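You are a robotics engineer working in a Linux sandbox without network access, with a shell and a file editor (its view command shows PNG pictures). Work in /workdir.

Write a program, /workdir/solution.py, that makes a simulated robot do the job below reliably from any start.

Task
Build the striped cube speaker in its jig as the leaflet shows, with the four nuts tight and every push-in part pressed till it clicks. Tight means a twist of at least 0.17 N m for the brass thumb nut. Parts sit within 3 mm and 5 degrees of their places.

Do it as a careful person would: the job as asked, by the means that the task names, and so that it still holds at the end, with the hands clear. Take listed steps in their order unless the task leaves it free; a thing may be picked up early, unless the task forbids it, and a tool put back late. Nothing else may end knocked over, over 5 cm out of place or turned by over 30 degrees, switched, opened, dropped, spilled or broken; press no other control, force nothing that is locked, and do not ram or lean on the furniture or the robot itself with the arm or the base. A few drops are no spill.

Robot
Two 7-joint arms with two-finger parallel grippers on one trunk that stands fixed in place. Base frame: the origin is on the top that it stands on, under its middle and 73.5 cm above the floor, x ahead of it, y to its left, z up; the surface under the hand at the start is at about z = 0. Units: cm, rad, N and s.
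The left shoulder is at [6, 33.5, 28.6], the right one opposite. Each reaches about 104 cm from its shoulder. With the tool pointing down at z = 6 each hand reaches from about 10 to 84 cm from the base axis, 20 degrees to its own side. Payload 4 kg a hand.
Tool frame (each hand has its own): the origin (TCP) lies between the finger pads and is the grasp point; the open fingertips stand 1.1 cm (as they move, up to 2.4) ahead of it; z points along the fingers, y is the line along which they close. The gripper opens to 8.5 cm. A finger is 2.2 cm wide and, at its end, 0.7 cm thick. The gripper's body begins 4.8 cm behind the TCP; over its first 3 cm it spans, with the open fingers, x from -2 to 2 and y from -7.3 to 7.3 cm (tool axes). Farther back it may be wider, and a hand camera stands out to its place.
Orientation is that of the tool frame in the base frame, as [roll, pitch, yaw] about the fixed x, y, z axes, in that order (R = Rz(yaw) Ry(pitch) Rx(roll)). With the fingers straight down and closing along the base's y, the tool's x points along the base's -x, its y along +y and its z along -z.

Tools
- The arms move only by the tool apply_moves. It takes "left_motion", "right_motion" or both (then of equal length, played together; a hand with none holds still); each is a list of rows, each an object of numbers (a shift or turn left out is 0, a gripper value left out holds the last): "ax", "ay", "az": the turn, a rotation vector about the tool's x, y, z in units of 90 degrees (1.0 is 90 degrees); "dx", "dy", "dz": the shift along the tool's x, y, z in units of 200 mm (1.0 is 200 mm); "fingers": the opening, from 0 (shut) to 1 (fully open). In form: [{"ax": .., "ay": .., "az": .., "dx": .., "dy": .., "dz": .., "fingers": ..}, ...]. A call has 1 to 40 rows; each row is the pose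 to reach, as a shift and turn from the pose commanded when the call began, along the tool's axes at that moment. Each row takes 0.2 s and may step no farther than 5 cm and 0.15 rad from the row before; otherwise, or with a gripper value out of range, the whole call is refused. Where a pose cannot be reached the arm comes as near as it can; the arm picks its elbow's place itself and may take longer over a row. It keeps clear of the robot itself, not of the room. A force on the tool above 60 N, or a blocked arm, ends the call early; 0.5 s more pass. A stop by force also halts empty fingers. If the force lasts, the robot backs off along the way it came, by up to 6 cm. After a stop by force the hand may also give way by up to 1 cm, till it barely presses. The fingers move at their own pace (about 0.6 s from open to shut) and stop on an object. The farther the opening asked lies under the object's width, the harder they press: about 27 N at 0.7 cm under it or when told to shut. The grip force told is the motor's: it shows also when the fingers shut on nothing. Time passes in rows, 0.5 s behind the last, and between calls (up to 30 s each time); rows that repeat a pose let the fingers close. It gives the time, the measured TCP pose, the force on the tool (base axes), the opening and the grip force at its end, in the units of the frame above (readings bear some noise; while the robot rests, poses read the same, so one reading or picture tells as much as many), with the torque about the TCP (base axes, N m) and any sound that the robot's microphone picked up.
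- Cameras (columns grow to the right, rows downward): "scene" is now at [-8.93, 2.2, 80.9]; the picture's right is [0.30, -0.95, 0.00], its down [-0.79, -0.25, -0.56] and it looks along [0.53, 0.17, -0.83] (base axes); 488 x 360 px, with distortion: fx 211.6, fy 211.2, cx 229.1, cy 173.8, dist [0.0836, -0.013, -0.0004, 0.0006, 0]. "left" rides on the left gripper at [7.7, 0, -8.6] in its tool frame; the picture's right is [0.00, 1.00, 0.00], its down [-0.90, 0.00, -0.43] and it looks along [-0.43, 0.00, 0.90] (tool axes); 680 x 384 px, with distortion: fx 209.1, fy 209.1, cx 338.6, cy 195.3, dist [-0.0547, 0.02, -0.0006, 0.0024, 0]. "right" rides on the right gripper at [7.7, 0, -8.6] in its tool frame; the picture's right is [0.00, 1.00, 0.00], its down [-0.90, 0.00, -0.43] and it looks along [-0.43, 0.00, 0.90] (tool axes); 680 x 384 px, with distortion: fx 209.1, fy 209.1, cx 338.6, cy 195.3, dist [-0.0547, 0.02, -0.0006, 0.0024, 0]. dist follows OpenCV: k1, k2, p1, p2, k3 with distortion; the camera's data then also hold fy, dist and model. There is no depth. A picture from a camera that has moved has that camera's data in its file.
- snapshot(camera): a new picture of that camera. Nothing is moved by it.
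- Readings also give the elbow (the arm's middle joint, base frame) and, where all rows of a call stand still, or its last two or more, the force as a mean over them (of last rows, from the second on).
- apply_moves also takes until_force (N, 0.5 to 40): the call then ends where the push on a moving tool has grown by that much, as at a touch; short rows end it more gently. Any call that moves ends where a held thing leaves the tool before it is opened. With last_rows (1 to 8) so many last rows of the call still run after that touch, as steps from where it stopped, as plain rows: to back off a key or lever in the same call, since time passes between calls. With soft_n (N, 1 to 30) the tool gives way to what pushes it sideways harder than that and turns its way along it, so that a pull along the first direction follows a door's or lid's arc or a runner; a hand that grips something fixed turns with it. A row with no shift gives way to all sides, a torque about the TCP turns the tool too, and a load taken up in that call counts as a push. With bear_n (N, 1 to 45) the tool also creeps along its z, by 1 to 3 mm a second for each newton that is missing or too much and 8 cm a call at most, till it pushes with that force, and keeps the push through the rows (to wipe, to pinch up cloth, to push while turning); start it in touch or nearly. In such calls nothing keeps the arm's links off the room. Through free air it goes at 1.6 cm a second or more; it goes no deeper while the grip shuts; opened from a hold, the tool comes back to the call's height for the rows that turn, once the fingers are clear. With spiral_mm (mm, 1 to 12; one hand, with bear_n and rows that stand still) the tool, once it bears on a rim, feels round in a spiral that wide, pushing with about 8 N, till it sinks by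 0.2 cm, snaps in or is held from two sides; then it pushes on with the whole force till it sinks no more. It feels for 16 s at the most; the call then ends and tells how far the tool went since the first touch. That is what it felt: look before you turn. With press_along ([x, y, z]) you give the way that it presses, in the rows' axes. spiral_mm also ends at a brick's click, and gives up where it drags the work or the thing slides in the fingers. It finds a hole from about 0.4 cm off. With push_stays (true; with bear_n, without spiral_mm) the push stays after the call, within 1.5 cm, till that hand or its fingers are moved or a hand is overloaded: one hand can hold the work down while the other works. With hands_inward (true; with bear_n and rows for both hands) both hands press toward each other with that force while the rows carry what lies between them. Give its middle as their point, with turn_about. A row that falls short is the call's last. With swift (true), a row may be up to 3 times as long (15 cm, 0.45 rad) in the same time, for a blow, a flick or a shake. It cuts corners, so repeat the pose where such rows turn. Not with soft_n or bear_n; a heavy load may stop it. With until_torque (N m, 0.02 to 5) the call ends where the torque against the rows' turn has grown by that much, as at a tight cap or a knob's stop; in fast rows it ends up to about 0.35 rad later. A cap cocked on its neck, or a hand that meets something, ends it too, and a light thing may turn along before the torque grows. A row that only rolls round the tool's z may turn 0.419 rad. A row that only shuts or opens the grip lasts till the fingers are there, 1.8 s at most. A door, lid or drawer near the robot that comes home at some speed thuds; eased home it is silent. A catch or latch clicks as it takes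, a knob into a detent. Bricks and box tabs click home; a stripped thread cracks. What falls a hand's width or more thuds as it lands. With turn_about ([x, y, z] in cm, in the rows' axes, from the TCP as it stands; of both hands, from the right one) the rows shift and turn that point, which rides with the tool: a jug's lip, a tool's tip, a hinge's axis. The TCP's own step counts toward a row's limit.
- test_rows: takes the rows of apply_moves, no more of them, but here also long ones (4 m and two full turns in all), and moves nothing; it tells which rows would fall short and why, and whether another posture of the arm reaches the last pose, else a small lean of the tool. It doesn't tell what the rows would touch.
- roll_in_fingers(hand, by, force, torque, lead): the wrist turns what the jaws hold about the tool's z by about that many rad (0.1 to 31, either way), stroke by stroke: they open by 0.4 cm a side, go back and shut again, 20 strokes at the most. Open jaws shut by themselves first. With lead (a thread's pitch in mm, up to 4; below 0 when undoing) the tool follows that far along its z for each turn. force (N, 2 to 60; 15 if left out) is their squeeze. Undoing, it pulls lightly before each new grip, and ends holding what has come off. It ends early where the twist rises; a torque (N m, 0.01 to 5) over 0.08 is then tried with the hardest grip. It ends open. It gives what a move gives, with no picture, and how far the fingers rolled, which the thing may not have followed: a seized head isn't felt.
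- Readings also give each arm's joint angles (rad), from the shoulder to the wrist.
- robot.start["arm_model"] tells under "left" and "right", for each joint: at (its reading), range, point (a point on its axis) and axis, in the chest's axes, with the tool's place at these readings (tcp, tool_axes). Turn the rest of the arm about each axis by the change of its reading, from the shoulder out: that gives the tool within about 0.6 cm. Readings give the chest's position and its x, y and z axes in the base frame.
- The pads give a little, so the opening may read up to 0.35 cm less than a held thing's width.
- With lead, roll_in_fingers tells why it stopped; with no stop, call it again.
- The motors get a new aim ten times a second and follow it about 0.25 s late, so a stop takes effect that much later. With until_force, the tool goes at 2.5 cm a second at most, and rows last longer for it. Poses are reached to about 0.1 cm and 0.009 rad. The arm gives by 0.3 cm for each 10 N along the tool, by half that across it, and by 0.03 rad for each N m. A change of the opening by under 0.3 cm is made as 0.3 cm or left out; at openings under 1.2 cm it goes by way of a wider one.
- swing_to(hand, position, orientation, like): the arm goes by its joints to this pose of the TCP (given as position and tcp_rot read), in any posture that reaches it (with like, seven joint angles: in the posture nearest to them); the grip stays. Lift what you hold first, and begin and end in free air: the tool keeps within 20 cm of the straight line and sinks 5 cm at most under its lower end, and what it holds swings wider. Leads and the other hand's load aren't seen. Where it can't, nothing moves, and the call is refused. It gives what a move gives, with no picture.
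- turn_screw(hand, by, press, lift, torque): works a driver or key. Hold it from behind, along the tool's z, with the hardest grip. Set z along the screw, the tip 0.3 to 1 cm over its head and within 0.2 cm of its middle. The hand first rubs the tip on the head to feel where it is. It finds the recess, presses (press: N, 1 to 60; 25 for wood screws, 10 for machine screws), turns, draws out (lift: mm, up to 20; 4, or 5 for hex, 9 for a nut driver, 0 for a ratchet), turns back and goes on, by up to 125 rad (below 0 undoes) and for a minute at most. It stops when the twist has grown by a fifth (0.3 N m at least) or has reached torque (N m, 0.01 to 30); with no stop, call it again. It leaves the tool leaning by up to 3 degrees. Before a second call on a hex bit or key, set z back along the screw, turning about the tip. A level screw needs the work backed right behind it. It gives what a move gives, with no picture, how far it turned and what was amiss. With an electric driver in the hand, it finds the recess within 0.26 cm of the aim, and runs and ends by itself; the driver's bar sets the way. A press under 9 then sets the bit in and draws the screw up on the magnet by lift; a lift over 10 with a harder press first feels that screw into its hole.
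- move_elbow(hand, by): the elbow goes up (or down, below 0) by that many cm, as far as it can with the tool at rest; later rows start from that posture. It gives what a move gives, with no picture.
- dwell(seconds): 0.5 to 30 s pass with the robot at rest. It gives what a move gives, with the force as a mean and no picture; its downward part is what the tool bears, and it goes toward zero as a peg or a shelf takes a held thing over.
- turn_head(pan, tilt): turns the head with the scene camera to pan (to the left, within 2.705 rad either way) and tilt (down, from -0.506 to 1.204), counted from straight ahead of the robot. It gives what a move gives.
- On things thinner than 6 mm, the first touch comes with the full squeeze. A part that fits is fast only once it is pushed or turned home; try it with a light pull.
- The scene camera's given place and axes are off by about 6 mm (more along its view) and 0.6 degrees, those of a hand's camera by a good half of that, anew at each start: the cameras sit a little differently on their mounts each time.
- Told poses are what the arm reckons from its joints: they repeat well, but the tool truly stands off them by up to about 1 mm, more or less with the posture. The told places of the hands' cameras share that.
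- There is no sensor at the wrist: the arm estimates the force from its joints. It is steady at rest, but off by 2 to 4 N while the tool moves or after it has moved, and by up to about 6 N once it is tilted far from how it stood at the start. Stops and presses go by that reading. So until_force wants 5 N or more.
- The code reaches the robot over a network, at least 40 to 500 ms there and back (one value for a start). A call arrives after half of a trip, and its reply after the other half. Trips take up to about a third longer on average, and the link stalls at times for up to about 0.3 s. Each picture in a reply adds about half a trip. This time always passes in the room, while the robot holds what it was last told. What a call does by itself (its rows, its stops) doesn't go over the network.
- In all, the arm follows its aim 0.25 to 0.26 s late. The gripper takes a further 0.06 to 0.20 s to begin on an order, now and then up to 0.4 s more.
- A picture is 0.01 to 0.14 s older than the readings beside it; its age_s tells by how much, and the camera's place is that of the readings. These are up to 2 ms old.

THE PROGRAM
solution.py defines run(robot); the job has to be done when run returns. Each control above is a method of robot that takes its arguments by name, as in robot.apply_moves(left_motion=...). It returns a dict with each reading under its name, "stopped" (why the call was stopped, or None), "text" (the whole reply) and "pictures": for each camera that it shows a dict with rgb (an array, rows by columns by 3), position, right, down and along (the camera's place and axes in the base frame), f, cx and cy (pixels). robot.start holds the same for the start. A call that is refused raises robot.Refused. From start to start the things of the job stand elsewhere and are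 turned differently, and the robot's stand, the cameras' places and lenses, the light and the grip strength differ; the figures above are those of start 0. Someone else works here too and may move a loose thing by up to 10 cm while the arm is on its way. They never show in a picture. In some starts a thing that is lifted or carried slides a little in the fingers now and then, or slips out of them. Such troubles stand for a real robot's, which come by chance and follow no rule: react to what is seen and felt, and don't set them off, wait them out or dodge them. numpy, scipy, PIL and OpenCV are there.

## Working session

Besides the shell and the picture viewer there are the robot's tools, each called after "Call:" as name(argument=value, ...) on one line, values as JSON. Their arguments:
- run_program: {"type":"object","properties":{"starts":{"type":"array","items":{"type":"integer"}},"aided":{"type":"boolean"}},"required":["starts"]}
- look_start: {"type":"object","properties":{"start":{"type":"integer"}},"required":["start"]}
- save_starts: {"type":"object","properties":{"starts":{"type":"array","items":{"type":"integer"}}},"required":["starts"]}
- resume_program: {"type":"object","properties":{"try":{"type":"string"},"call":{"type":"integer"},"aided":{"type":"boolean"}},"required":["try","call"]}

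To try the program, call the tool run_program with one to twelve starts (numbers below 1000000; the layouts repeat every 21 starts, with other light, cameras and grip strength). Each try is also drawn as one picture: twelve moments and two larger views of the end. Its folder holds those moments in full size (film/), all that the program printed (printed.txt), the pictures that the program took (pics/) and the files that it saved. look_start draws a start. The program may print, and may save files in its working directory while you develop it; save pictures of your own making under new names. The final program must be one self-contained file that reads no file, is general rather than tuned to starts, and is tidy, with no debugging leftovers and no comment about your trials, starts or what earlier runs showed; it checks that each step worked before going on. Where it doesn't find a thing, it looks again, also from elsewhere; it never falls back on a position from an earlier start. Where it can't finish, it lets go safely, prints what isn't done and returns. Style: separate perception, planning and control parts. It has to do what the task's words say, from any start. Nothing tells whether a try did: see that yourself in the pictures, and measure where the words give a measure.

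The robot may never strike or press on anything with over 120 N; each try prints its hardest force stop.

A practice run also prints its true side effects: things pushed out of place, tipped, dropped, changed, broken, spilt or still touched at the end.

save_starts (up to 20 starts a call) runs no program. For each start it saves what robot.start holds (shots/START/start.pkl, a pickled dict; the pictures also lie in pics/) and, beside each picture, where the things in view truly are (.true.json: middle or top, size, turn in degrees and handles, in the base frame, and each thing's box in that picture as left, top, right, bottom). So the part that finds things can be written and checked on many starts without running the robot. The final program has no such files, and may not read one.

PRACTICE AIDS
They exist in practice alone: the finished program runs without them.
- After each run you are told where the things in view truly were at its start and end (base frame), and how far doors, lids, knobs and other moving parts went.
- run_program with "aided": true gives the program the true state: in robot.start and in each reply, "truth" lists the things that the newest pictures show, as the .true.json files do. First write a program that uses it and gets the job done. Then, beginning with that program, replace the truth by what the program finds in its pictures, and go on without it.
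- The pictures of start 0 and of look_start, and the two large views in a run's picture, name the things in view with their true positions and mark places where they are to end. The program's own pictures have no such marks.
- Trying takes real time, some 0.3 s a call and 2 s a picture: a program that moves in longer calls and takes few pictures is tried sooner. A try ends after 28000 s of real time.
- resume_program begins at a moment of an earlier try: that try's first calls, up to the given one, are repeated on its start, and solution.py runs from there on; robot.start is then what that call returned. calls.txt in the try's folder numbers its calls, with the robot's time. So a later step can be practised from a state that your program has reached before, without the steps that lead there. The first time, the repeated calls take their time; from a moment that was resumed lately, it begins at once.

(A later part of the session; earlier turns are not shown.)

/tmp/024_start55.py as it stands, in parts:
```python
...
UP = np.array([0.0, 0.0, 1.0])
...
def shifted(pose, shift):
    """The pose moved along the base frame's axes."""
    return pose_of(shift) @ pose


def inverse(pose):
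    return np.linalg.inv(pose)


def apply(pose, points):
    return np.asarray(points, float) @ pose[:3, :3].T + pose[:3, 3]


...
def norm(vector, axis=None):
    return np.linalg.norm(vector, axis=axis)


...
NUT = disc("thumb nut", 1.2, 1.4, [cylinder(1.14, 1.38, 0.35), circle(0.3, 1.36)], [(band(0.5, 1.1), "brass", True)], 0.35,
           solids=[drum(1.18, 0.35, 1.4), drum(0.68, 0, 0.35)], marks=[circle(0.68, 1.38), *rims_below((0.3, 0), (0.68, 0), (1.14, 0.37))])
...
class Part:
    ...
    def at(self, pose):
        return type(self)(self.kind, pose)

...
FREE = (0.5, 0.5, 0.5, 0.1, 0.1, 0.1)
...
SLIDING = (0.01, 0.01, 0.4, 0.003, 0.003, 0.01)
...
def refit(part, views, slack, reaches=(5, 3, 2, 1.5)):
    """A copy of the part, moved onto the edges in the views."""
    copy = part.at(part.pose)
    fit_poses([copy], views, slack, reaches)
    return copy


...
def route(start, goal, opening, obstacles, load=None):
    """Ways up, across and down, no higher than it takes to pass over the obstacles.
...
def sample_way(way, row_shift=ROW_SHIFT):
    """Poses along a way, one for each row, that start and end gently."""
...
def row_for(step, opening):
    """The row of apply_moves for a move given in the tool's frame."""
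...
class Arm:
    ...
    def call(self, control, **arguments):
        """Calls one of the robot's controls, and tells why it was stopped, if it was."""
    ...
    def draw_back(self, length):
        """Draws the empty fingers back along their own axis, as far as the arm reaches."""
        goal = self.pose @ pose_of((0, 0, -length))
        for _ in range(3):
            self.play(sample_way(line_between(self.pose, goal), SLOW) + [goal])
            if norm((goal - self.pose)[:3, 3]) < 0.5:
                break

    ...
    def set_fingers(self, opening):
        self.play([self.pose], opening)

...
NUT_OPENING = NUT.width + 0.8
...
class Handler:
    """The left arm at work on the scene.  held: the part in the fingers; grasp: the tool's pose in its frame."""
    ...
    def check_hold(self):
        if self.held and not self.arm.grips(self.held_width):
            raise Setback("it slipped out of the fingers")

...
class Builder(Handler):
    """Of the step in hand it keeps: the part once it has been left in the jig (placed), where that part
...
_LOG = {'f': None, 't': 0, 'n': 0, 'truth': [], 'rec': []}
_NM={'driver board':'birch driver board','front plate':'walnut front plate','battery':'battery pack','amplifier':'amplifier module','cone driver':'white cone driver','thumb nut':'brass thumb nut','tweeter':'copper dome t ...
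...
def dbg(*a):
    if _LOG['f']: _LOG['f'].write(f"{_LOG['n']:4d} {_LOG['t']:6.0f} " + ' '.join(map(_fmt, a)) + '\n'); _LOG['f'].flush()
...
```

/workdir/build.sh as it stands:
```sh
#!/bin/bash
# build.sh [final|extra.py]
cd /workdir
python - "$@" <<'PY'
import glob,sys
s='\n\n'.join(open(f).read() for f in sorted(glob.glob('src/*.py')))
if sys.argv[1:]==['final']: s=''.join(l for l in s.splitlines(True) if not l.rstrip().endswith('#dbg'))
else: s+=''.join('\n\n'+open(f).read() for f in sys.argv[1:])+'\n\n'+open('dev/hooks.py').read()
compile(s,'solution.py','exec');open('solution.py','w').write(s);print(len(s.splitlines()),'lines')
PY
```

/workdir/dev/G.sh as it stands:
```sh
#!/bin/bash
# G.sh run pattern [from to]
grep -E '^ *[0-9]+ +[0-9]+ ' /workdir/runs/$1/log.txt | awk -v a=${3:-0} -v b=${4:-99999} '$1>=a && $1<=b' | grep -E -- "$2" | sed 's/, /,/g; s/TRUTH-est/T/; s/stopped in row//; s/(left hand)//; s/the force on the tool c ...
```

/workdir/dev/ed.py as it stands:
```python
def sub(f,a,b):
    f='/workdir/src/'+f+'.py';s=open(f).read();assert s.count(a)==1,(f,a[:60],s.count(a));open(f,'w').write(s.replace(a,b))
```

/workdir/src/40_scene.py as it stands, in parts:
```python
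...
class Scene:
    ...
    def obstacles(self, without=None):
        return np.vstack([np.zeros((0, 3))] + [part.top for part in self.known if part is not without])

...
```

```bash
cd /workdir/dev && python - <<'E'
from ed import sub
sub('40_scene','''    starts = [part.at(shifted(part.pose, -slide * UP)) for slide in np.arange(0, 1.3, 0.2)]
    if part.kind.hole:
        stayed = refit(part, [view], FREE, (1.5,))
        options = [refit(part, [view], FREE)] + [refit(start, [view], FREE, (3, 2, 1.5)) for start in starts]
    else:
        stayed, options = part, [refit(start, [view], SLIDING, (3, 2, 1.5)) for start in starts]
''','''    if part.kind.hole:
        slid = [part.at(shifted(part.pose, -slide * UP)) for slide in np.arange(0, 1.3, 0.2)]
        stayed = refit(part, [view], FREE, (1.5,))
        options = [refit(part, [view], FREE)] + [refit(start, [view], FREE, (3, 2, 1.5)) for start in slid]
    else:
        stayed, options = part, [refit(part, [view], SLIDING)]
''')
E
cd .. && ./build.sh && cd dev && python h2.py | grep -v -e walnut -e birch; cd ..; for s in 61 64 65 66; do n=$(grep -m1 nudged runs/025_start$s/log.txt | awk '{print $1}'); W=150 dev/G.sh 025_start$s 'hold|misfit|lowered|until' $((n-12)) $n | grep -v '# apply [0-9]* \[' | sed "s/^/$s/"; done
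```

```text
2239 lines
25 63 battery exp [-0.29  0.    0.04] old [-0.29  0.    0.04] 0.83 new [-0.29  0.    0.04] 0.83 0.3
27 38 amplifie exp [-0.04  0.16  0.03] old [-0.04  0.16  0.21] 0.87 new [-0.04  0.16  0.21] 0.87 0.3
368 0.03343820571899414
61 283 526 hold moved [-0.0,0.0,0.0] [-0.12,0.06,0.04] agree 0.935 0.930 T [0.08,0.07,-0.01] yaw 180.0 tilt 0
61 283 526 misfit 0.088 0.010 0.003
61 285 527 hold moved [0.0,0.0,0.0] [-0.02,0.03,-0.04] agree 0.903 0.903 T [0.0,0.11,-0.02] yaw 179.0 tilt 0
61 285 527 misfit 0.097 0.014 0.008
61 287 530 # apply 4 until_f=6.0 [57.01,15.97,15.42] w 3.790 F [-1.0,0.0,0.0] T 0.060 4 : FORCE
61 287 530 lowered front plate 1.117 ['']
61 289 531 hold moved [-0.0,-0.0,-0.0] [-0.06,-0.28,-0.01] agree 0.941 0.941 T [0.03,0.06,-0.05] yaw 180.0 tilt 0
61 289 531 misfit 0.139 -0.053 0.006
61 291 532 hold moved [0.0,-0.0,0.0] [0.03,-0.1,0.04] agree 0.941 0.925 T [0.01,0.11,-0.05] yaw 179.0 tilt 0
61 291 532 misfit 0.103 0.051 0.006
61 293 534 hold moved [-0.0,-0.0,0.0] [-0.0,0.08,-0.02] agree 0.919 0.925 T [0.07,0.14,-0.03] yaw 179.0 tilt 0
61 293 534 misfit 0.079 -0.066 0.006
61 295 537 # apply 4 until_f=6.0 [56.97,16.05,14.22] w 3.790 F [0.1,-0.8,-0.3] T 0.180 
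64 210 385 hold moved [-0.04,0.0,0.04] [0.12,0.18,-0.16] agree 0.856 0.906 T [0.04,-0.04,-0.08] yaw 180.0 tilt 0
64 210 385 misfit 0.176 0.324 0.005
64 212 386 hold moved [-0.01,0.0,0.01] [0.04,-0.02,0.02] agree 0.949 0.957 T [0.01,0.03,-0.07] yaw 180.0 tilt 0
64 212 386 misfit 0.087 0.015 0.005
64 214 387 hold moved [-0.02,0.01,0.01] [0.11,0.24,-0.07] agree 0.923 0.923 T [0.04,-0.05,-0.06] yaw 180.0 tilt 0
64 214 387 misfit 0.075 0.012 0.003
64 216 392 # apply 14 until_f=6.0 [51.51,12.19,10.76] w 1.290 F [1.6,-2.0,-2.5] T -0.020 14 : FORCE
64 216 392 lowered walnut ring 0.439 ['']
64 218 394 hold moved [0.0,-0.01,-0.01] [-0.12,0.17,-0.15] agree 0.855 0.897 T [0.09,-0.03,-0.12] yaw 180.0 tilt 0
64 218 394 misfit 0.159 0.067 0.006
64 220 395 hold moved [0.0,0.0,-0.02] [0.16,-0.02,0.09] agree 0.897 0.915 T [0.1,-0.07,-0.04] yaw 180.0 tilt 0
64 220 395 misfit 0.044 -0.011 0.008
64 221 399 # apply 14 until_f=6.0 [51.51,12.07,10.41] w 1.290 F [1.8,0.4,1.3] T 0.090 
65 266 501 # apply 5 until_f=6.0 [17.9,7.83,2.69] w 4.560 F [-1.1,0.0,-0.9] T 0.150 
65 272 511 hold moved [-0.0,-0.0,0.0] [0.46,-0.2,-0.17] agree 0.876 0.897 T [0.06,0.02,0.0] yaw -180.0 tilt 1
65 272 511 misfit 0.215 0.400 0.011
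65 274 512 hold moved [-0.0,0.0,0.0] [0.07,-0.01,-0.03] agree 0.881 0.870 T [0.08,0.0,0.02] yaw -179.0 tilt 0
65 274 512 misfit 0.066 -0.019 0.002
65 275 514 # apply 4 until_f=6.0 [57.14,7.94,15.39] w 3.790 F [-1.1,-0.9,-0.1] T 0.150 4 : FORCE
65 275 514 lowered front plate 1.047 ['']
65 277 515 hold moved [0.0,0.0,-0.0] [0.16,-0.23,-0.1] agree 0.903 0.919 T [0.04,-0.01,0.01] yaw -179.0 tilt 0
65 277 515 misfit 0.056 -0.008 0.001
65 278 517 # apply 4 until_f=6.0 [57.09,7.97,14.27] w 3.790 F [-2.1,-2.1,-1.7] T 0.250 
66 154 300 hold moved [0.01,-0.0,-0.01] [0.07,-0.09,-0.07] agree 0.847 0.831 T [-0.01,-0.03,-0.01] yaw 179.0 tilt 0
66 154 300 misfit 0.072 -0.040 0.003
66 156 301 hold moved [-0.0,0.0,-0.0] [0.16,-0.22,-0.05] agree 0.847 0.822 T [0.01,0.02,0.04] yaw 180.0 tilt 0
66 156 301 misfit 0.058 0.119 0.007
66 157 305 # apply 21 until_f=6.0 [56.48,12.14,10.99] w 1.280 F [1.3,-1.1,-0.2] T -0.020 14 : FORCE
66 157 305 lowered walnut ring 4.468 ['']
66 159 307 hold moved [-0.01,-0.0,0.01] [-0.06,0.35,-0.02] agree 0.822 0.822 T [0.04,-0.01,0.01] yaw 179.0 tilt 0
66 159 307 misfit 0.119 0.046 0.006
66 161 309 hold moved [-0.01,0.0,0.0] [0.09,-0.03,-0.05] agree 0.864 0.890 T [0.04,0.0,0.0] yaw 180.0 tilt 0
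66 161 309 misfit 0.084 -0.047 0.004
66 163 310 hold moved [-0.01,-0.0,0.02] [-0.22,0.43,-0.12] agree 0.864 0.846 T [0.05,-0.05,-0.08] yaw 180.0 tilt 1
66 163 310 misfit 0.043 0.035 0.008
66 164 315 # apply 21 until_f=6.0 [56.5,12.14,6.96] w 1.280 F [0.5,0.0,0.8] T 0.020 
66 165 316 # apply 1 until_f=6.0 [56.49,12.13,6.58] w 1.280 F [-0.3,0.4,2.5] T 0.040 
```

```bash
cd /workdir && ./build.sh final && python - <<'E'
import ast,re,collections
s=open('solution.py').read();t=ast.parse(s)
names=set()
for n in ast.walk(t):
    if isinstance(n,(ast.FunctionDef,ast.ClassDef)): names.add(n.name)
    if isinstance(n,ast.Name) and isinstance(n.ctx,ast.Store): names.add(n.id)
    if isinstance(n,ast.Attribute) and isinstance(n.ctx,ast.Store): names.add(n.attr)
    if isinstance(n,ast.alias): names.add(n.asname or n.name)
    if isinstance(n,ast.arg): names.add(n.arg)
print('single use:',[n for n in names if len(re.findall(r'\b'+n+r'\b',s))<2])
for f in ast.walk(t):
    if isinstance(f,ast.FunctionDef):
        st={n.id for n in ast.walk(f) if isinstance(n,ast.Name) and isinstance(n.ctx,ast.Store)}|{a.arg for a in f.args.args}
        ld={n.id for n in ast.walk(f) if isinstance(n,ast.Name) and isinstance(n.ctx,ast.Load)}
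        if st-ld-{'_','self'}: print(f.name,st-ld)
print([ (i+1,len(l)) for i,l in enumerate(s.splitlines()) if len(l)>125]); print(re.findall(r'dbg|truth|_tb',s))
E
python -m pyflakes solution.py 2>&1 | head -3
```

```text
2166 lines
single use: ['__post_init__']
edges {'eye'}
set_aside {'mask'}
[(254, 126), (284, 127), (337, 128), (340, 136), (362, 139), (366, 127), (1422, 131), (1545, 129)]
[]
python3.13: No module named pyflakes
```

```bash
cd /workdir && cp -r src dev/src_025 && cat > dev/e_drop2.py <<'E'
# dev: lets go of parts early on their way, as real slips do; nuts are only started
ATTEMPTS = 5
_drop = {'rng': None, 'left': 0}
_travel, _carry_out, _prepare = Handler.travel, Builder.carry_out, Builder.prepare
def _state(kind, near):
    T = [t for t in _LOG['truth'] if t['name'] == _NM.get(kind.name, kind.name)]
    T.sort(key=lambda t: norm(np.array(t['centre'][:2]) - near[:2, 3]))
    return [(t['centre'], 'tilt', t['tilt']) for t in T[:1]]
def travel(self, goal, opening=None, **k):
    if not (_drop['left'] and self.held) or (goal[2, 3] < 5 and _drop['rng'].random() < 0.6): return _travel(self, goal, opening, **k)
    outline = self.held.kind.outline[::3]
    load = apply(inverse(self.grasp), np.vstack([outline, outline + self.held.kind.height * UP]))
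    poses = [p for way in route(self.arm.pose, goal, self.arm.opening, self.scene.obstacles(), load) for p in sample_way(way)] + [goal] * 4
    hi = min(len(poses) - 3, 17)
    lo = next((i for i, p in enumerate(poses[:hi]) if (p @ inverse(self.grasp))[2, 3] > 2.6), max(hi // 2, 1))
    k = int(_drop['rng'].integers(max(min(lo, hi - 1), 1), max(hi, 2))); _drop['left'] -= 1
    start = self.arm.pose
    rows = [row_for(inverse(start) @ p, self.held_width + 1.2 if i >= k - 1 else None) for i, p in enumerate(poses[:k + 3])]
    self.arm.call('apply_moves', left_motion=rows)
    self.arm.set_fingers(0)
    at = poses[k] @ inverse(self.grasp)
    dbg('DROP', self.held.kind.name, 'at', at[:3, 3].round(1), 'v', round(float(norm((poses[k + 1] - poses[k])[:3, 3] * 5))))
    self.check_hold()
Handler.travel = travel
def tighten(self, nut, free_strokes):
    if free_strokes: self.arm.set_fingers(NUT_OPENING); self.arm.draw_back(1.6)
    return True
Handler.tighten = tighten
def carry_out(self, step):
    _drop['left'] = int(_drop['rng'].random() < (0.3 if step.kind is NUT else 0.6))
    _carry_out(self, step)
Builder.carry_out = carry_out
def prepare(self):
    _drop['rng'] = np.random.default_rng(int(np.sum(self.robot.start['pictures']['scene']['rgb'][::7, ::7].astype(int))))
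    _prepare(self)
Builder.prepare = prepare
E
./build.sh dev/e_drop2.py
```

```text
2277 lines
```

Call:
run_program(starts=[70,71,72,73,74,75], aided=true)

```text
start 70: the program ran to its end; ended at 1919 s after 973 calls; force stops 0; side effects: none; picture: runs/026_start70/film.png
truly, at the start (base frame, cm): felt damper middle [29.9, 26.9, 2.0], turned 172.0 degrees; birch ring middle [91.9, 27.7, 1.0], turned -166.0 degrees; walnut ring middle [74.2, 26.5, 1.0], turned 178.0 degrees; birch ring middle [73.8, 10.8, 1.0], turned -175.0 degrees; walnut ring middle [93.5, 10.9, 1.0], turned 180.0 degrees; birch driver board middle [40.1, 10.9, 0.8], turned -177.0 degrees; white cone driver middle [63.4, 24.1, 1.8], turned 174.0 degrees; walnut front plate middle [20.8, 10.7, 1.0], turned -171.0 degrees; battery pack middle [42.6, 21.2, 1.1], turned -177.0 degrees; amplifier module middle [38.6, 22.5, 1.1], turned -174.0 degrees; port tube middle [34.1, 28.1, 2.4], turned 176.0 degrees; brass thumb nut middle [45.0, 30.2, 0.7], turned -179.0 degrees; brass thumb nut middle [48.4, 36.3, 0.7], turned 174.0 degrees; brass thumb nut middle [32.9, 32.3, 0.7], turned 158.0 degrees; brass thumb nut middle [26.8, 34.9, 0.7], turned -167.0 degrees; copper dome tweeter middle [18.9, 26.3, 0.9], turned 164.0 degrees
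truly, at the end (base frame, cm): birch ring middle [57.1, 12.0, 6.3], turned -180.0 degrees; walnut ring middle [57.0, 12.0, 4.4], turned -180.0 degrees; birch ring middle [57.0, 12.0, 2.6], turned -180.0 degrees; walnut ring middle [57.1, 12.0, 8.2], turned -180.0 degrees; birch driver board middle [57.0, 12.0, 10.0], turned -180.0 degrees; walnut front plate middle [57.1, 12.1, 11.8], turned -180.0 degrees; brass thumb nut middle [52.4, 16.6, 13.2], turned 103.0 degrees; brass thumb nut middle [61.6, 16.6, 13.2], turned 95.0 degrees; brass thumb nut middle [52.5, 7.4, 13.2], turned 93.0 degrees; brass thumb nut middle [61.7, 7.4, 13.2], turned 170.0 degrees; copper dome tweeter middle [57.1, 7.6, 12.5], turned -53.0 degrees; aluminium knob middle [52.5, 12.1, 12.8], turned -146.0 degrees; aluminium knob middle [61.7, 12.1, 12.8], turned -142.0 degrees; power button middle [57.1, 16.7, 12.7], turned 171.0 degrees; round grille middle [57.1, 12.1, 12.3], turned 130.0 degrees; walnut speaker back middle [57.0, 12.0, 6.4], turned -180.0 degrees

start 71: the program ran to its end; ended at 1913 s after 900 calls; force stops 0; side effects: none; picture: runs/026_start71/film.png
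truly, at the start (base frame, cm): felt damper middle [26.4, 28.1, 2.0], turned 168.0 degrees; birch ring middle [92.7, 25.3, 1.0], turned -172.0 degrees; walnut ring middle [73.0, 26.5, 1.0], turned 159.0 degrees; birch ring middle [74.8, 9.3, 1.0], turned 179.0 degrees; walnut ring middle [95.8, 9.7, 1.0], turned 168.0 degrees; birch driver board middle [40.0, 12.0, 0.8], turned 173.0 degrees; white cone driver middle [60.8, 30.2, 1.8], turned -180.0 degrees; walnut front plate middle [19.1, 12.6, 1.0], turned -160.0 degrees; battery pack middle [43.7, 22.9, 1.1], turned -174.0 degrees; amplifier module middle [38.0, 26.5, 1.1], turned 179.0 degrees; port tube middle [31.0, 24.2, 2.4], turned 167.0 degrees; brass thumb nut middle [45.2, 29.3, 0.7], turned 149.0 degrees; brass thumb nut middle [46.4, 34.1, 0.7], turned -180.0 degrees; brass thumb nut middle [39.9, 32.7, 0.7], turned 172.0 degrees; brass thumb nut middle [33.3, 32.1, 0.7], turned -157.0 degrees; copper dome tweeter middle [20.8, 26.7, 0.9], turned 141.0 degrees
truly, at the end (base frame, cm): birch ring middle [56.9, 11.9, 6.4], turned -180.0 degrees; walnut ring middle [56.9, 11.9, 4.5], turned -180.0 degrees; birch ring middle [56.9, 11.9, 2.6], turned -180.0 degrees; walnut ring middle [56.9, 11.9, 8.3], turned -180.0 degrees; birch driver board middle [56.9, 11.9, 10.0], turned -180.0 degrees; white cone driver middle [60.4, 25.3, 2.3], turned 180.0 degrees; walnut front plate middle [19.1, 12.6, 1.0], turned -160.0 degrees; brass thumb nut middle [45.2, 29.3, 0.7], turned 149.0 degrees; brass thumb nut middle [46.4, 34.1, 0.7], turned -180.0 degrees; brass thumb nut middle [39.9, 32.7, 0.7], turned 172.0 degrees; brass thumb nut middle [33.3, 32.1, 0.7], turned -157.0 degrees; copper dome tweeter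 middle [20.8, 26.7, 0.9], turned 141.0 degrees; aluminium knob middle [24.1, 33.7, 0.8], turned -162.0 degrees; aluminium knob middle [15.1, 24.0, 0.8], turned 149.0 degrees; power button middle [53.2, 30.4, 0.7], turned 165.0 degrees; round grille middle [52.9, 23.1, 0.6], turned -172.0 degrees
Stopped at the cone driver: it wasn't found.
Not done: cone driver, front plate, thumb nut, thumb nut, thumb nut, thumb nut, button, knob, knob, tweeter, grille

start 72: the program ran to its end; ended at 2641 s after 1242 calls; force stops 0; side effects: none; picture: runs/026_start72/film.png
truly, at the start (base frame, cm): felt damper middle [27.4, 23.6, 2.0], turned -179.0 degrees; birch ring middle [94.6, 26.7, 1.0], turned -178.0 degrees; walnut ring middle [79.4, 26.1, 1.0], turned 173.0 degrees; birch ring middle [76.3, 9.2, 1.0], turned 177.0 degrees; walnut ring middle [96.0, 10.5, 1.0], turned 177.0 degrees; birch driver board middle [41.7, 11.2, 0.8], turned 171.0 degrees; white cone driver middle [60.8, 31.9, 1.8], turned 163.0 degrees; walnut front plate middle [26.8, 13.8, 1.0], turned 178.0 degrees; battery pack middle [43.2, 22.9, 1.1], turned 162.0 degrees; amplifier module middle [38.0, 28.3, 1.1], turned -168.0 degrees; port tube middle [34.7, 23.0, 2.4], turned 161.0 degrees; brass thumb nut middle [45.1, 35.6, 0.7], turned 153.0 degrees; brass thumb nut middle [44.8, 29.9, 0.7], turned 161.0 degrees; brass thumb nut middle [33.4, 27.5, 0.7], turned 174.0 degrees; brass thumb nut middle [28.7, 28.8, 0.7], turned -180.0 degrees; copper dome tweeter middle [21.0, 27.0, 0.9], turned 149.0 degrees
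truly, at the end (base frame, cm): birch ring middle [57.0, 11.9, 6.3], turned 180.0 degrees; walnut ring middle [57.0, 11.9, 4.4], turned -180.0 degrees; birch ring middle [57.0, 11.9, 2.6], turned -180.0 degrees; walnut ring middle [57.0, 11.9, 8.2], turned -180.0 degrees; birch driver board middle [57.1, 11.9, 10.0], turned -180.0 degrees; walnut front plate middle [57.1, 12.0, 11.8], turned 180.0 degrees; brass thumb nut middle [61.6, 16.5, 13.2], turned 73.0 degrees; brass thumb nut middle [52.4, 16.5, 13.2], turned 67.0 degrees; brass thumb nut middle [52.4, 7.3, 13.2], turned 132.0 degrees; brass thumb nut middle [61.6, 7.3, 13.2], turned 135.0 degrees; copper dome tweeter middle [57.1, 7.5, 12.5], turned 135.0 degrees; aluminium knob middle [52.5, 12.0, 12.8], turned -178.0 degrees; aluminium knob middle [61.7, 12.0, 12.8], turned 13.0 degrees; power button middle [57.1, 16.6, 12.7], turned 122.0 degrees; round grille middle [57.1, 12.0, 12.3], turned 87.0 degrees; walnut speaker back middle [57.0, 11.9, 6.4], turned 180.0 degrees

start 73: the program ran to its end; ended at 1610 s after 783 calls; force stops 0; side effects: cs button on the floor; picture: runs/026_start73/film.png
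truly, at the start (base frame, cm): felt damper middle [22.8, 26.8, 2.0], turned -162.0 degrees; birch ring middle [94.6, 27.5, 1.0], turned 175.0 degrees; walnut ring middle [76.4, 28.0, 1.0], turned 164.0 degrees; birch ring middle [75.1, 10.4, 1.0], turned 171.0 degrees; walnut ring middle [91.8, 12.0, 1.0], turned 178.0 degrees; birch driver board middle [39.2, 9.7, 0.8], turned 177.0 degrees; white cone driver middle [61.3, 26.6, 1.8], turned 165.0 degrees; walnut front plate middle [22.8, 8.5, 1.0], turned -174.0 degrees; battery pack middle [42.7, 22.8, 1.1], turned 148.0 degrees; amplifier module middle [36.8, 23.7, 1.1], turned -176.0 degrees; port tube middle [29.5, 27.9, 2.4], turned -168.0 degrees; brass thumb nut middle [56.4, 34.3, 0.7], turned -168.0 degrees; brass thumb nut middle [43.1, 32.6, 0.7], turned 158.0 degrees; brass thumb nut middle [32.5, 19.3, 0.7], turned 177.0 degrees; brass thumb nut middle [34.6, 30.5, 0.7], turned -151.0 degrees; copper dome tweeter middle [29.6, 33.7, 0.9], turned 167.0 degrees
truly, at the end (base frame, cm): birch ring middle [56.9, 12.0, 6.3], turned -180.0 degrees; walnut ring middle [56.9, 12.0, 4.5], turned -180.0 degrees; birch ring middle [56.9, 12.0, 2.6], turned -180.0 degrees; walnut ring middle [56.9, 12.1, 8.2], turned -180.0 degrees; birch driver board middle [56.9, 12.1, 10.0], turned 180.0 degrees; white cone driver middle [56.9, 12.0, 9.8], turned 120.0 degrees; walnut front plate middle [56.9, 12.0, 11.8], turned -180.0 degrees; brass thumb nut middle [61.6, 16.6, 13.2], turned 142.0 degrees; brass thumb nut middle [52.4, 7.4, 13.2], turned 79.0 degrees; brass thumb nut middle [52.4, 16.6, 13.2], turned 98.0 degrees; brass thumb nut middle [61.6, 7.4, 13.2], turned 160.0 degrees; copper dome tweeter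 middle [29.6, 33.7, 0.9], turned 167.0 degrees; aluminium knob middle [14.8, 24.5, 0.8], turned -154.0 degrees; aluminium knob middle [10.1, 19.9, 0.8], turned 164.0 degrees; round grille middle [50.2, 23.9, 0.6], turned 174.0 degrees; walnut speaker back middle [57.0, 12.0, 6.4], turned -180.0 degrees
Stopped at the button: it wasn't found.
Not done: button, knob, knob, tweeter, grille

start 74: the program ran to its end; ended at 1992 s after 1017 calls; force stops 0; side effects: none; picture: runs/026_start74/film.png
truly, at the start (base frame, cm): felt damper middle [23.5, 23.8, 2.0], turned 154.0 degrees; birch ring middle [92.4, 26.8, 1.0], turned -163.0 degrees; walnut ring middle [76.7, 31.0, 1.0], turned 177.0 degrees; birch ring middle [73.7, 15.6, 1.0], turned -171.0 degrees; walnut ring middle [93.0, 10.7, 1.0], turned 172.0 degrees; birch driver board middle [42.3, 12.6, 0.8], turned 175.0 degrees; white cone driver middle [61.1, 30.9, 1.8], turned 165.0 degrees; walnut front plate middle [22.1, 12.8, 1.0], turned -169.0 degrees; battery pack middle [44.7, 25.2, 1.1], turned -154.0 degrees; amplifier module middle [32.7, 18.3, 1.1], turned 166.0 degrees; port tube middle [35.4, 25.6, 2.4], turned 164.0 degrees; brass thumb nut middle [42.9, 35.1, 0.7], turned 178.0 degrees; brass thumb nut middle [39.7, 30.0, 0.7], turned -172.0 degrees; brass thumb nut middle [33.7, 33.7, 0.7], turned -172.0 degrees; brass thumb nut middle [28.3, 27.9, 0.7], turned 176.0 degrees; copper dome tweeter middle [16.6, 22.5, 0.9], turned 164.0 degrees
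truly, at the end (base frame, cm): felt damper middle [57.0, 14.3, 3.6], turned 127.0 degrees; birch ring middle [70.0, 25.0, 1.3], turned 0.0 degrees; walnut ring middle [56.9, 12.1, 4.5], turned -180.0 degrees; birch ring middle [56.9, 12.1, 2.6], turned 180.0 degrees; walnut ring middle [93.0, 10.7, 1.0], turned 172.0 degrees; birch driver board middle [42.3, 12.6, 0.8], turned 175.0 degrees; white cone driver middle [60.6, 30.9, 1.8], turned 165.0 degrees; walnut front plate middle [22.1, 12.8, 1.0], turned -169.0 degrees; battery pack middle [59.5, 12.1, 2.1], turned -179.0 degrees; port tube middle [56.9, 9.5, 3.4], turned 48.0 degrees; brass thumb nut middle [42.9, 35.1, 0.7], turned 178.0 degrees; brass thumb nut middle [39.7, 30.0, 0.7], turned -172.0 degrees; brass thumb nut middle [33.7, 33.7, 0.7], turned -172.0 degrees; brass thumb nut middle [28.3, 27.9, 0.7], turned 176.0 degrees; copper dome tweeter middle [16.6, 22.5, 0.9], turned 164.0 degrees; aluminium knob middle [27.7, 32.0, 0.8], turned 169.0 degrees
Stopped at the birch ring: no way to grip it was found.
Not done: birch ring, walnut ring, driver board, cone driver, front plate, thumb nut, thumb nut, thumb nut, thumb nut, button, knob, knob, tweeter, grille

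start 75: the program ran to its end; ended at 2024 s after 1030 calls; force stops 0; side effects: none; picture: runs/026_start75/film.png
truly, at the start (base frame, cm): felt damper middle [32.0, 29.9, 2.0], turned 155.0 degrees; birch ring middle [90.7, 29.2, 1.0], turned -171.0 degrees; walnut ring middle [75.5, 31.6, 1.0], turned 178.0 degrees; birch ring middle [74.6, 14.7, 1.0], turned 180.0 degrees; walnut ring middle [96.8, 10.9, 1.0], turned -169.0 degrees; birch driver board middle [36.6, 12.1, 0.8], turned 175.0 degrees; white cone driver middle [62.1, 26.8, 1.8], turned -153.0 degrees; walnut front plate middle [18.1, 13.2, 1.0], turned -166.0 degrees; battery pack middle [47.1, 16.3, 1.1], turned 174.0 degrees; amplifier module middle [35.9, 23.0, 1.1], turned 176.0 degrees; port tube middle [30.8, 21.9, 2.4], turned -146.0 degrees; brass thumb nut middle [45.2, 29.9, 0.7], turned 174.0 degrees; brass thumb nut middle [38.9, 35.6, 0.7], turned -161.0 degrees; brass thumb nut middle [40.2, 29.8, 0.7], turned 175.0 degrees; brass thumb nut middle [27.9, 36.0, 0.7], turned -174.0 degrees; copper dome tweeter middle [21.5, 23.0, 0.9], turned 169.0 degrees
truly, at the end (base frame, cm): birch ring middle [57.0, 12.0, 6.3], turned 180.0 degrees; walnut ring middle [57.0, 12.0, 4.4], turned 180.0 degrees; birch ring middle [57.0, 12.0, 2.6], turned 180.0 degrees; walnut ring middle [57.1, 12.0, 8.2], turned -180.0 degrees; birch driver board middle [57.1, 12.0, 10.0], turned -180.0 degrees; walnut front plate middle [57.1, 12.1, 11.8], turned 180.0 degrees; brass thumb nut middle [61.7, 16.6, 13.2], turned 113.0 degrees; brass thumb nut middle [52.5, 16.6, 13.2], turned 75.0 degrees; brass thumb nut middle [52.5, 7.4, 13.2], turned 112.0 degrees; brass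 thumb nut middle [61.7, 7.4, 13.2], turned 108.0 degrees; copper dome tweeter middle [57.1, 7.6, 12.5], turned 164.0 degrees; aluminium knob middle [52.5, 12.1, 12.8], turned 133.0 degrees; aluminium knob middle [61.7, 12.1, 12.8], turned 167.0 degrees; power button middle [57.1, 16.7, 12.7], turned 150.0 degrees; round grille middle [57.1, 12.1, 12.3], turned 169.0 degrees; walnut speaker back middle [57.1, 12.0, 6.4], turned -180.0 degrees
```

```bash
cd /workdir; ls; ls runs | tail -12; cat dev/F.sh; wc -l src/*
```

```text
build.sh
dev
pics
runs
shots
solution.py
src
start0
025_start64
025_start65
025_start66
025_start67
025_start68
025_start69
026_start70
026_start71
026_start72
026_start73
026_start74
026_start75
F () 
{ 
    W=170 dev/G.sh $1 'DROP|made out|SETBACK|FAILED|staging|gone|UNW|press' $2 $3 | sed 's/^ //; s/row [0-9]* [0-9]* //; s/ v \[[^]]*\] jig \[[^]]*\]//; s/yaw [-0-9.]* //; s/made out/mo/; s/SETBACK/SB/; s/\(\.[0-9]\)[0-9]*/\1/g' | cut -d' ' -f1,3- | grep -v 'slipped' | awk '{ if ($2=="mo") { for(i=1;i<=NF;i++) if ($i=="ev" && $(i+1)<15) next } print }' | cut -c1-120
}
    11 src/00_head.py
    79 src/10_geometry.py
    34 src/15_hand.py
   291 src/20_parts.py
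    29 src/25_steps.py
   107 src/30_view.py
   114 src/32_detect.py
   134 src/34_fit.py
   155 src/36_search.py
   137 src/40_scene.py
   138 src/50_reach.py
   129 src/52_grasp.py
   171 src/54_righting.py
    41 src/56_looking.py
   150 src/60_arm.py
   209 src/70_hand.py
   227 src/80_job.py
  2156 total
```

```bash
cd /workdir; source dev/F.sh; F 026_start71 | tail -40; echo ------; F 026_start73 | tail -20; echo -----; F 026_start74 | tail -30
```

```text
39 DROP amplifier at [54.3,12.0,4.3] v 9
55 mo amplifier [54.3,11.9,2.4] tilt 3 fill 0.5 ev 92.4 agree 0.7 T [0.0,0.0,-0.2] tilt 0
59 press 15 0.0 ['','']
60 press 25 -0.0 ['','','snap']
86 staging felt damper [26.2,28.1,0.0] 0 -> [36.0,27.5,0.0] 0 2.7
95 DROP felt damper at [26.3,28.1,4.5] v 8
110 mo felt damper [26.2,28.0,2.1] tilt 1 fill 0.5 ev 142.3 agree 0.8 T [0.1,0.0,-0.1] tilt 0
110 staging felt damper [26.2,28.0,0.1] 0 -> [36.0,26.0,0.0] 0 2.7
147 DROP port tube at [47.6,15.3,9.5] v 10
162 mo port tube [47.6,15.2,2.4] tilt 0 fill 0.8 ev 135.0 agree 0.7 T [0.0,0.0,-0.0] tilt 0
189 DROP birch ring at [71.3,9.7,15.2] v 18
204 mo birch ring [73.6,8.8,0.9] tilt 0 fill 0.7 ev 717.4 agree 0.9 T [0.0,-0.0,0.0] tilt 0
204 staging birch ring [73.6,8.8,0.0] 0 -> [72.0,11.0,0.0] 0 2.6
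245 DROP walnut ring at [70.6,23.1,15.2] v 6
260 mo walnut ring [70.3,24.0,0.9] tilt 0 fill 0.6 ev 475.5 agree 0.9 T [0.0,0.0,0.0] tilt 0
281 staging birch ring [92.6,25.2,0.0] 0 -> [82.0,26.0,0.0] 0 2.3
303 DROP birch ring at [57.7,12.2,15.2] v 4
318 mo birch ring [63.2,15.6,4.5] tilt 141 fill 0.3 ev 567.4 agree 0.9 T [0.0,-0.0,-0.0] tilt 39
318 staging birch ring [62.7,15.3,3.8] 39 -> [70.6,25.0,2.3] 23 0.7
342 mo birch ring [70.2,24.9,0.9] tilt 0 fill 0.7 ev 713.9 agree 0.9 T [0.0,0.0,0.0] tilt 0
363 staging walnut ring [95.7,9.6,-0.0] 0 -> [82.0,21.5,0.0] 0 2.1
385 DROP walnut ring at [71.3,15.9,15.4] v 20
401 mo walnut ring [70.0,16.7,1.3] tilt 3 fill 0.5 ev 294.8 agree 0.9 T [0.0,0.0,-0.0] tilt 4
401 staging walnut ring [69.9,16.7,0.4] 3 -> [72.0,24.0,0.0] 0 0.7
424 mo walnut ring [71.9,23.8,0.9] tilt 0 fill 0.6 ev 416.6 agree 0.9 T [0.0,0.0,0.0] tilt 0
475 DROP cone driver at [56.9,11.9,14.6] v 8
490 mo cone driver [56.8,11.9,12.6] tilt 180 fill 0.6 ev 69.3 agree 0.5 T [0.0,0.0,-2.8] tilt 0
490 staging cone driver [56.8,11.9,14.4] 180 -> [62.8,29.5,3.4] 101 0.6
535 mo cone driver [60.3,25.1,2.4] tilt 67 fill 0.2 ev 38.2 agree 0.4 T [0.0,0.1,-0.1] tilt 73
598 SB it wasn't found 
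688 SB it wasn't found 
798 SB it wasn't found 
898 SB it wasn't found 
------
318 staging walnut ring [91.9,12.0,-0.0] 0 -> [80.0,14.0,0.0] 0 2.3
339 SB a move ended 16.4 cm short; 7 : the held thing left the tool
354 mo walnut ring [71.3,12.4,0.9] tilt 0 fill 0.5 ev 585.7 agree 0.9 T [-0.0,0.0,0.0] tilt 0
361 SB a move ended 0.1 cm short; 3 : the held thing left the tool
376 mo walnut ring [71.3,12.3,0.9] tilt 0 fill 0.5 ev 582.0 agree 0.9 T [-0.1,0.0,0.0] tilt 0
402 DROP driver board at [45.8,9.9,15.2] v 18
417 mo driver board [42.5,9.9,0.8] tilt 0 fill 0.7 ev 835.7 agree 0.9 T [-0.0,-0.0,-0.0] tilt 0
464 DROP front plate at [44.2,6.9,15.2] v 16
479 mo front plate [41.6,6.7,0.6] tilt 0 fill 0.6 ev 692.0 agree 0.9 T [0.0,0.0,0.0] tilt 0
528 DROP thumb nut at [57.5,32.0,4.0] v 8
543 mo thumb nut [56.7,33.7,0.7] tilt 0 fill 0.8 ev 154.1 agree 0.8 T [-0.0,-0.0,0.0] tilt 0
611 DROP button at [54.5,28.0,13.8] v 7
627 mo button [52.2,24.1,0.8] tilt 90 fill 0.0 ev 30.4 agree 0.6 
653 SB it wasn't found 
668 mo button [52.3,24.1,0.8] tilt 90 fill 0.0 ev 32.2 agree 0.6 
695 SB it wasn't found 
711 mo button [52.2,24.3,0.8] tilt 90 fill 0.0 ev 34.6 agree 0.6 
738 SB it wasn't found 
753 mo button [52.3,24.1,0.8] tilt 90 fill 0.0 ev 29.8 agree 0.6 
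780 SB it wasn't found 
-----
681 staging birch ring [70.0,24.8,0.3] 2 -> [70.0,25.0,0.0] 0 0.7
707 mo birch ring [70.1,24.8,1.2] tilt 2 fill 0.6 ev 764.4 agree 0.9 T [-0.0,0.1,0.0] tilt 3
707 staging birch ring [70.1,24.8,0.3] 2 -> [70.0,25.0,0.0] 0 0.7
718 SB no way to grip it was found 
732 mo birch ring [69.8,24.9,1.2] tilt 2 fill 0.6 ev 728.4 agree 0.8 T [0.0,0.0,0.0] tilt 3
732 staging birch ring [69.8,24.8,0.3] 2 -> [70.0,25.0,0.0] 0 0.7
757 mo birch ring [70.1,24.8,1.2] tilt 2 fill 0.7 ev 758.4 agree 0.9 T [-0.0,0.1,0.0] tilt 3
757 staging birch ring [70.1,24.8,0.3] 2 -> [70.0,25.0,0.0] 0 0.7
781 mo birch ring [70.1,24.9,1.2] tilt 2 fill 0.7 ev 754.0 agree 0.9 T [-0.0,0.0,0.0] tilt 3
781 staging birch ring [70.1,24.9,0.3] 2 -> [70.0,25.0,0.0] 0 0.7
806 mo birch ring [70.0,24.8,1.2] tilt 2 fill 0.6 ev 774.7 agree 0.9 T [-0.0,0.1,0.0] tilt 3
806 staging birch ring [70.0,24.8,0.3] 2 -> [70.0,25.0,0.0] 0 0.7
831 mo birch ring [70.2,24.8,1.2] tilt 2 fill 0.7 ev 755.9 agree 0.9 T [-0.0,0.0,0.0] tilt 3
831 staging birch ring [70.1,24.8,0.3] 2 -> [70.0,25.0,0.0] 0 0.7
855 mo birch ring [70.0,24.9,1.2] tilt 2 fill 0.7 ev 739.3 agree 0.9 T [-0.0,0.1,0.0] tilt 3
855 staging birch ring [70.0,24.9,0.3] 2 -> [70.0,25.0,0.0] 0 0.7
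867 SB no way to grip it was found 
881 mo birch ring [70.1,24.8,1.2] tilt 2 fill 0.6 ev 760.2 agree 0.9 T [-0.0,0.0,0.0] tilt 3
881 staging birch ring [70.0,24.8,0.3] 2 -> [70.0,25.0,0.0] 0 0.7
906 mo birch ring [70.0,24.8,1.2] tilt 2 fill 0.7 ev 752.6 agree 0.9 T [0.0,0.0,0.0] tilt 3
906 staging birch ring [70.0,24.8,0.3] 2 -> [70.0,25.0,0.0] 0 0.7
930 mo birch ring [70.0,24.8,1.2] tilt 2 fill 0.6 ev 752.4 agree 0.9 T [0.0,0.1,0.0] tilt 3
930 staging birch ring [70.0,24.8,0.3] 2 -> [70.0,25.0,0.0] 0 0.7
955 mo birch ring [70.1,24.8,1.2] tilt 2 fill 0.7 ev 760.3 agree 0.9 T [-0.0,0.0,0.0] tilt 3
955 staging birch ring [70.0,24.8,0.3] 2 -> [70.0,25.0,0.0] 0 0.7
979 mo birch ring [70.0,24.8,1.2] tilt 2 fill 0.6 ev 777.6 agree 0.9 T [-0.0,0.0,0.0] tilt 3
979 staging birch ring [70.0,24.8,0.3] 2 -> [70.0,25.0,0.0] 0 0.7
1004 mo birch ring [70.0,24.9,1.2] tilt 2 fill 0.7 ev 781.6 agree 0.9 T [-0.0,0.0,0.0] tilt 3
1004 staging birch ring [70.0,24.9,0.3] 2 -> [70.0,25.0,0.0] 0 0.7
1015 SB no way to grip it was found 
```

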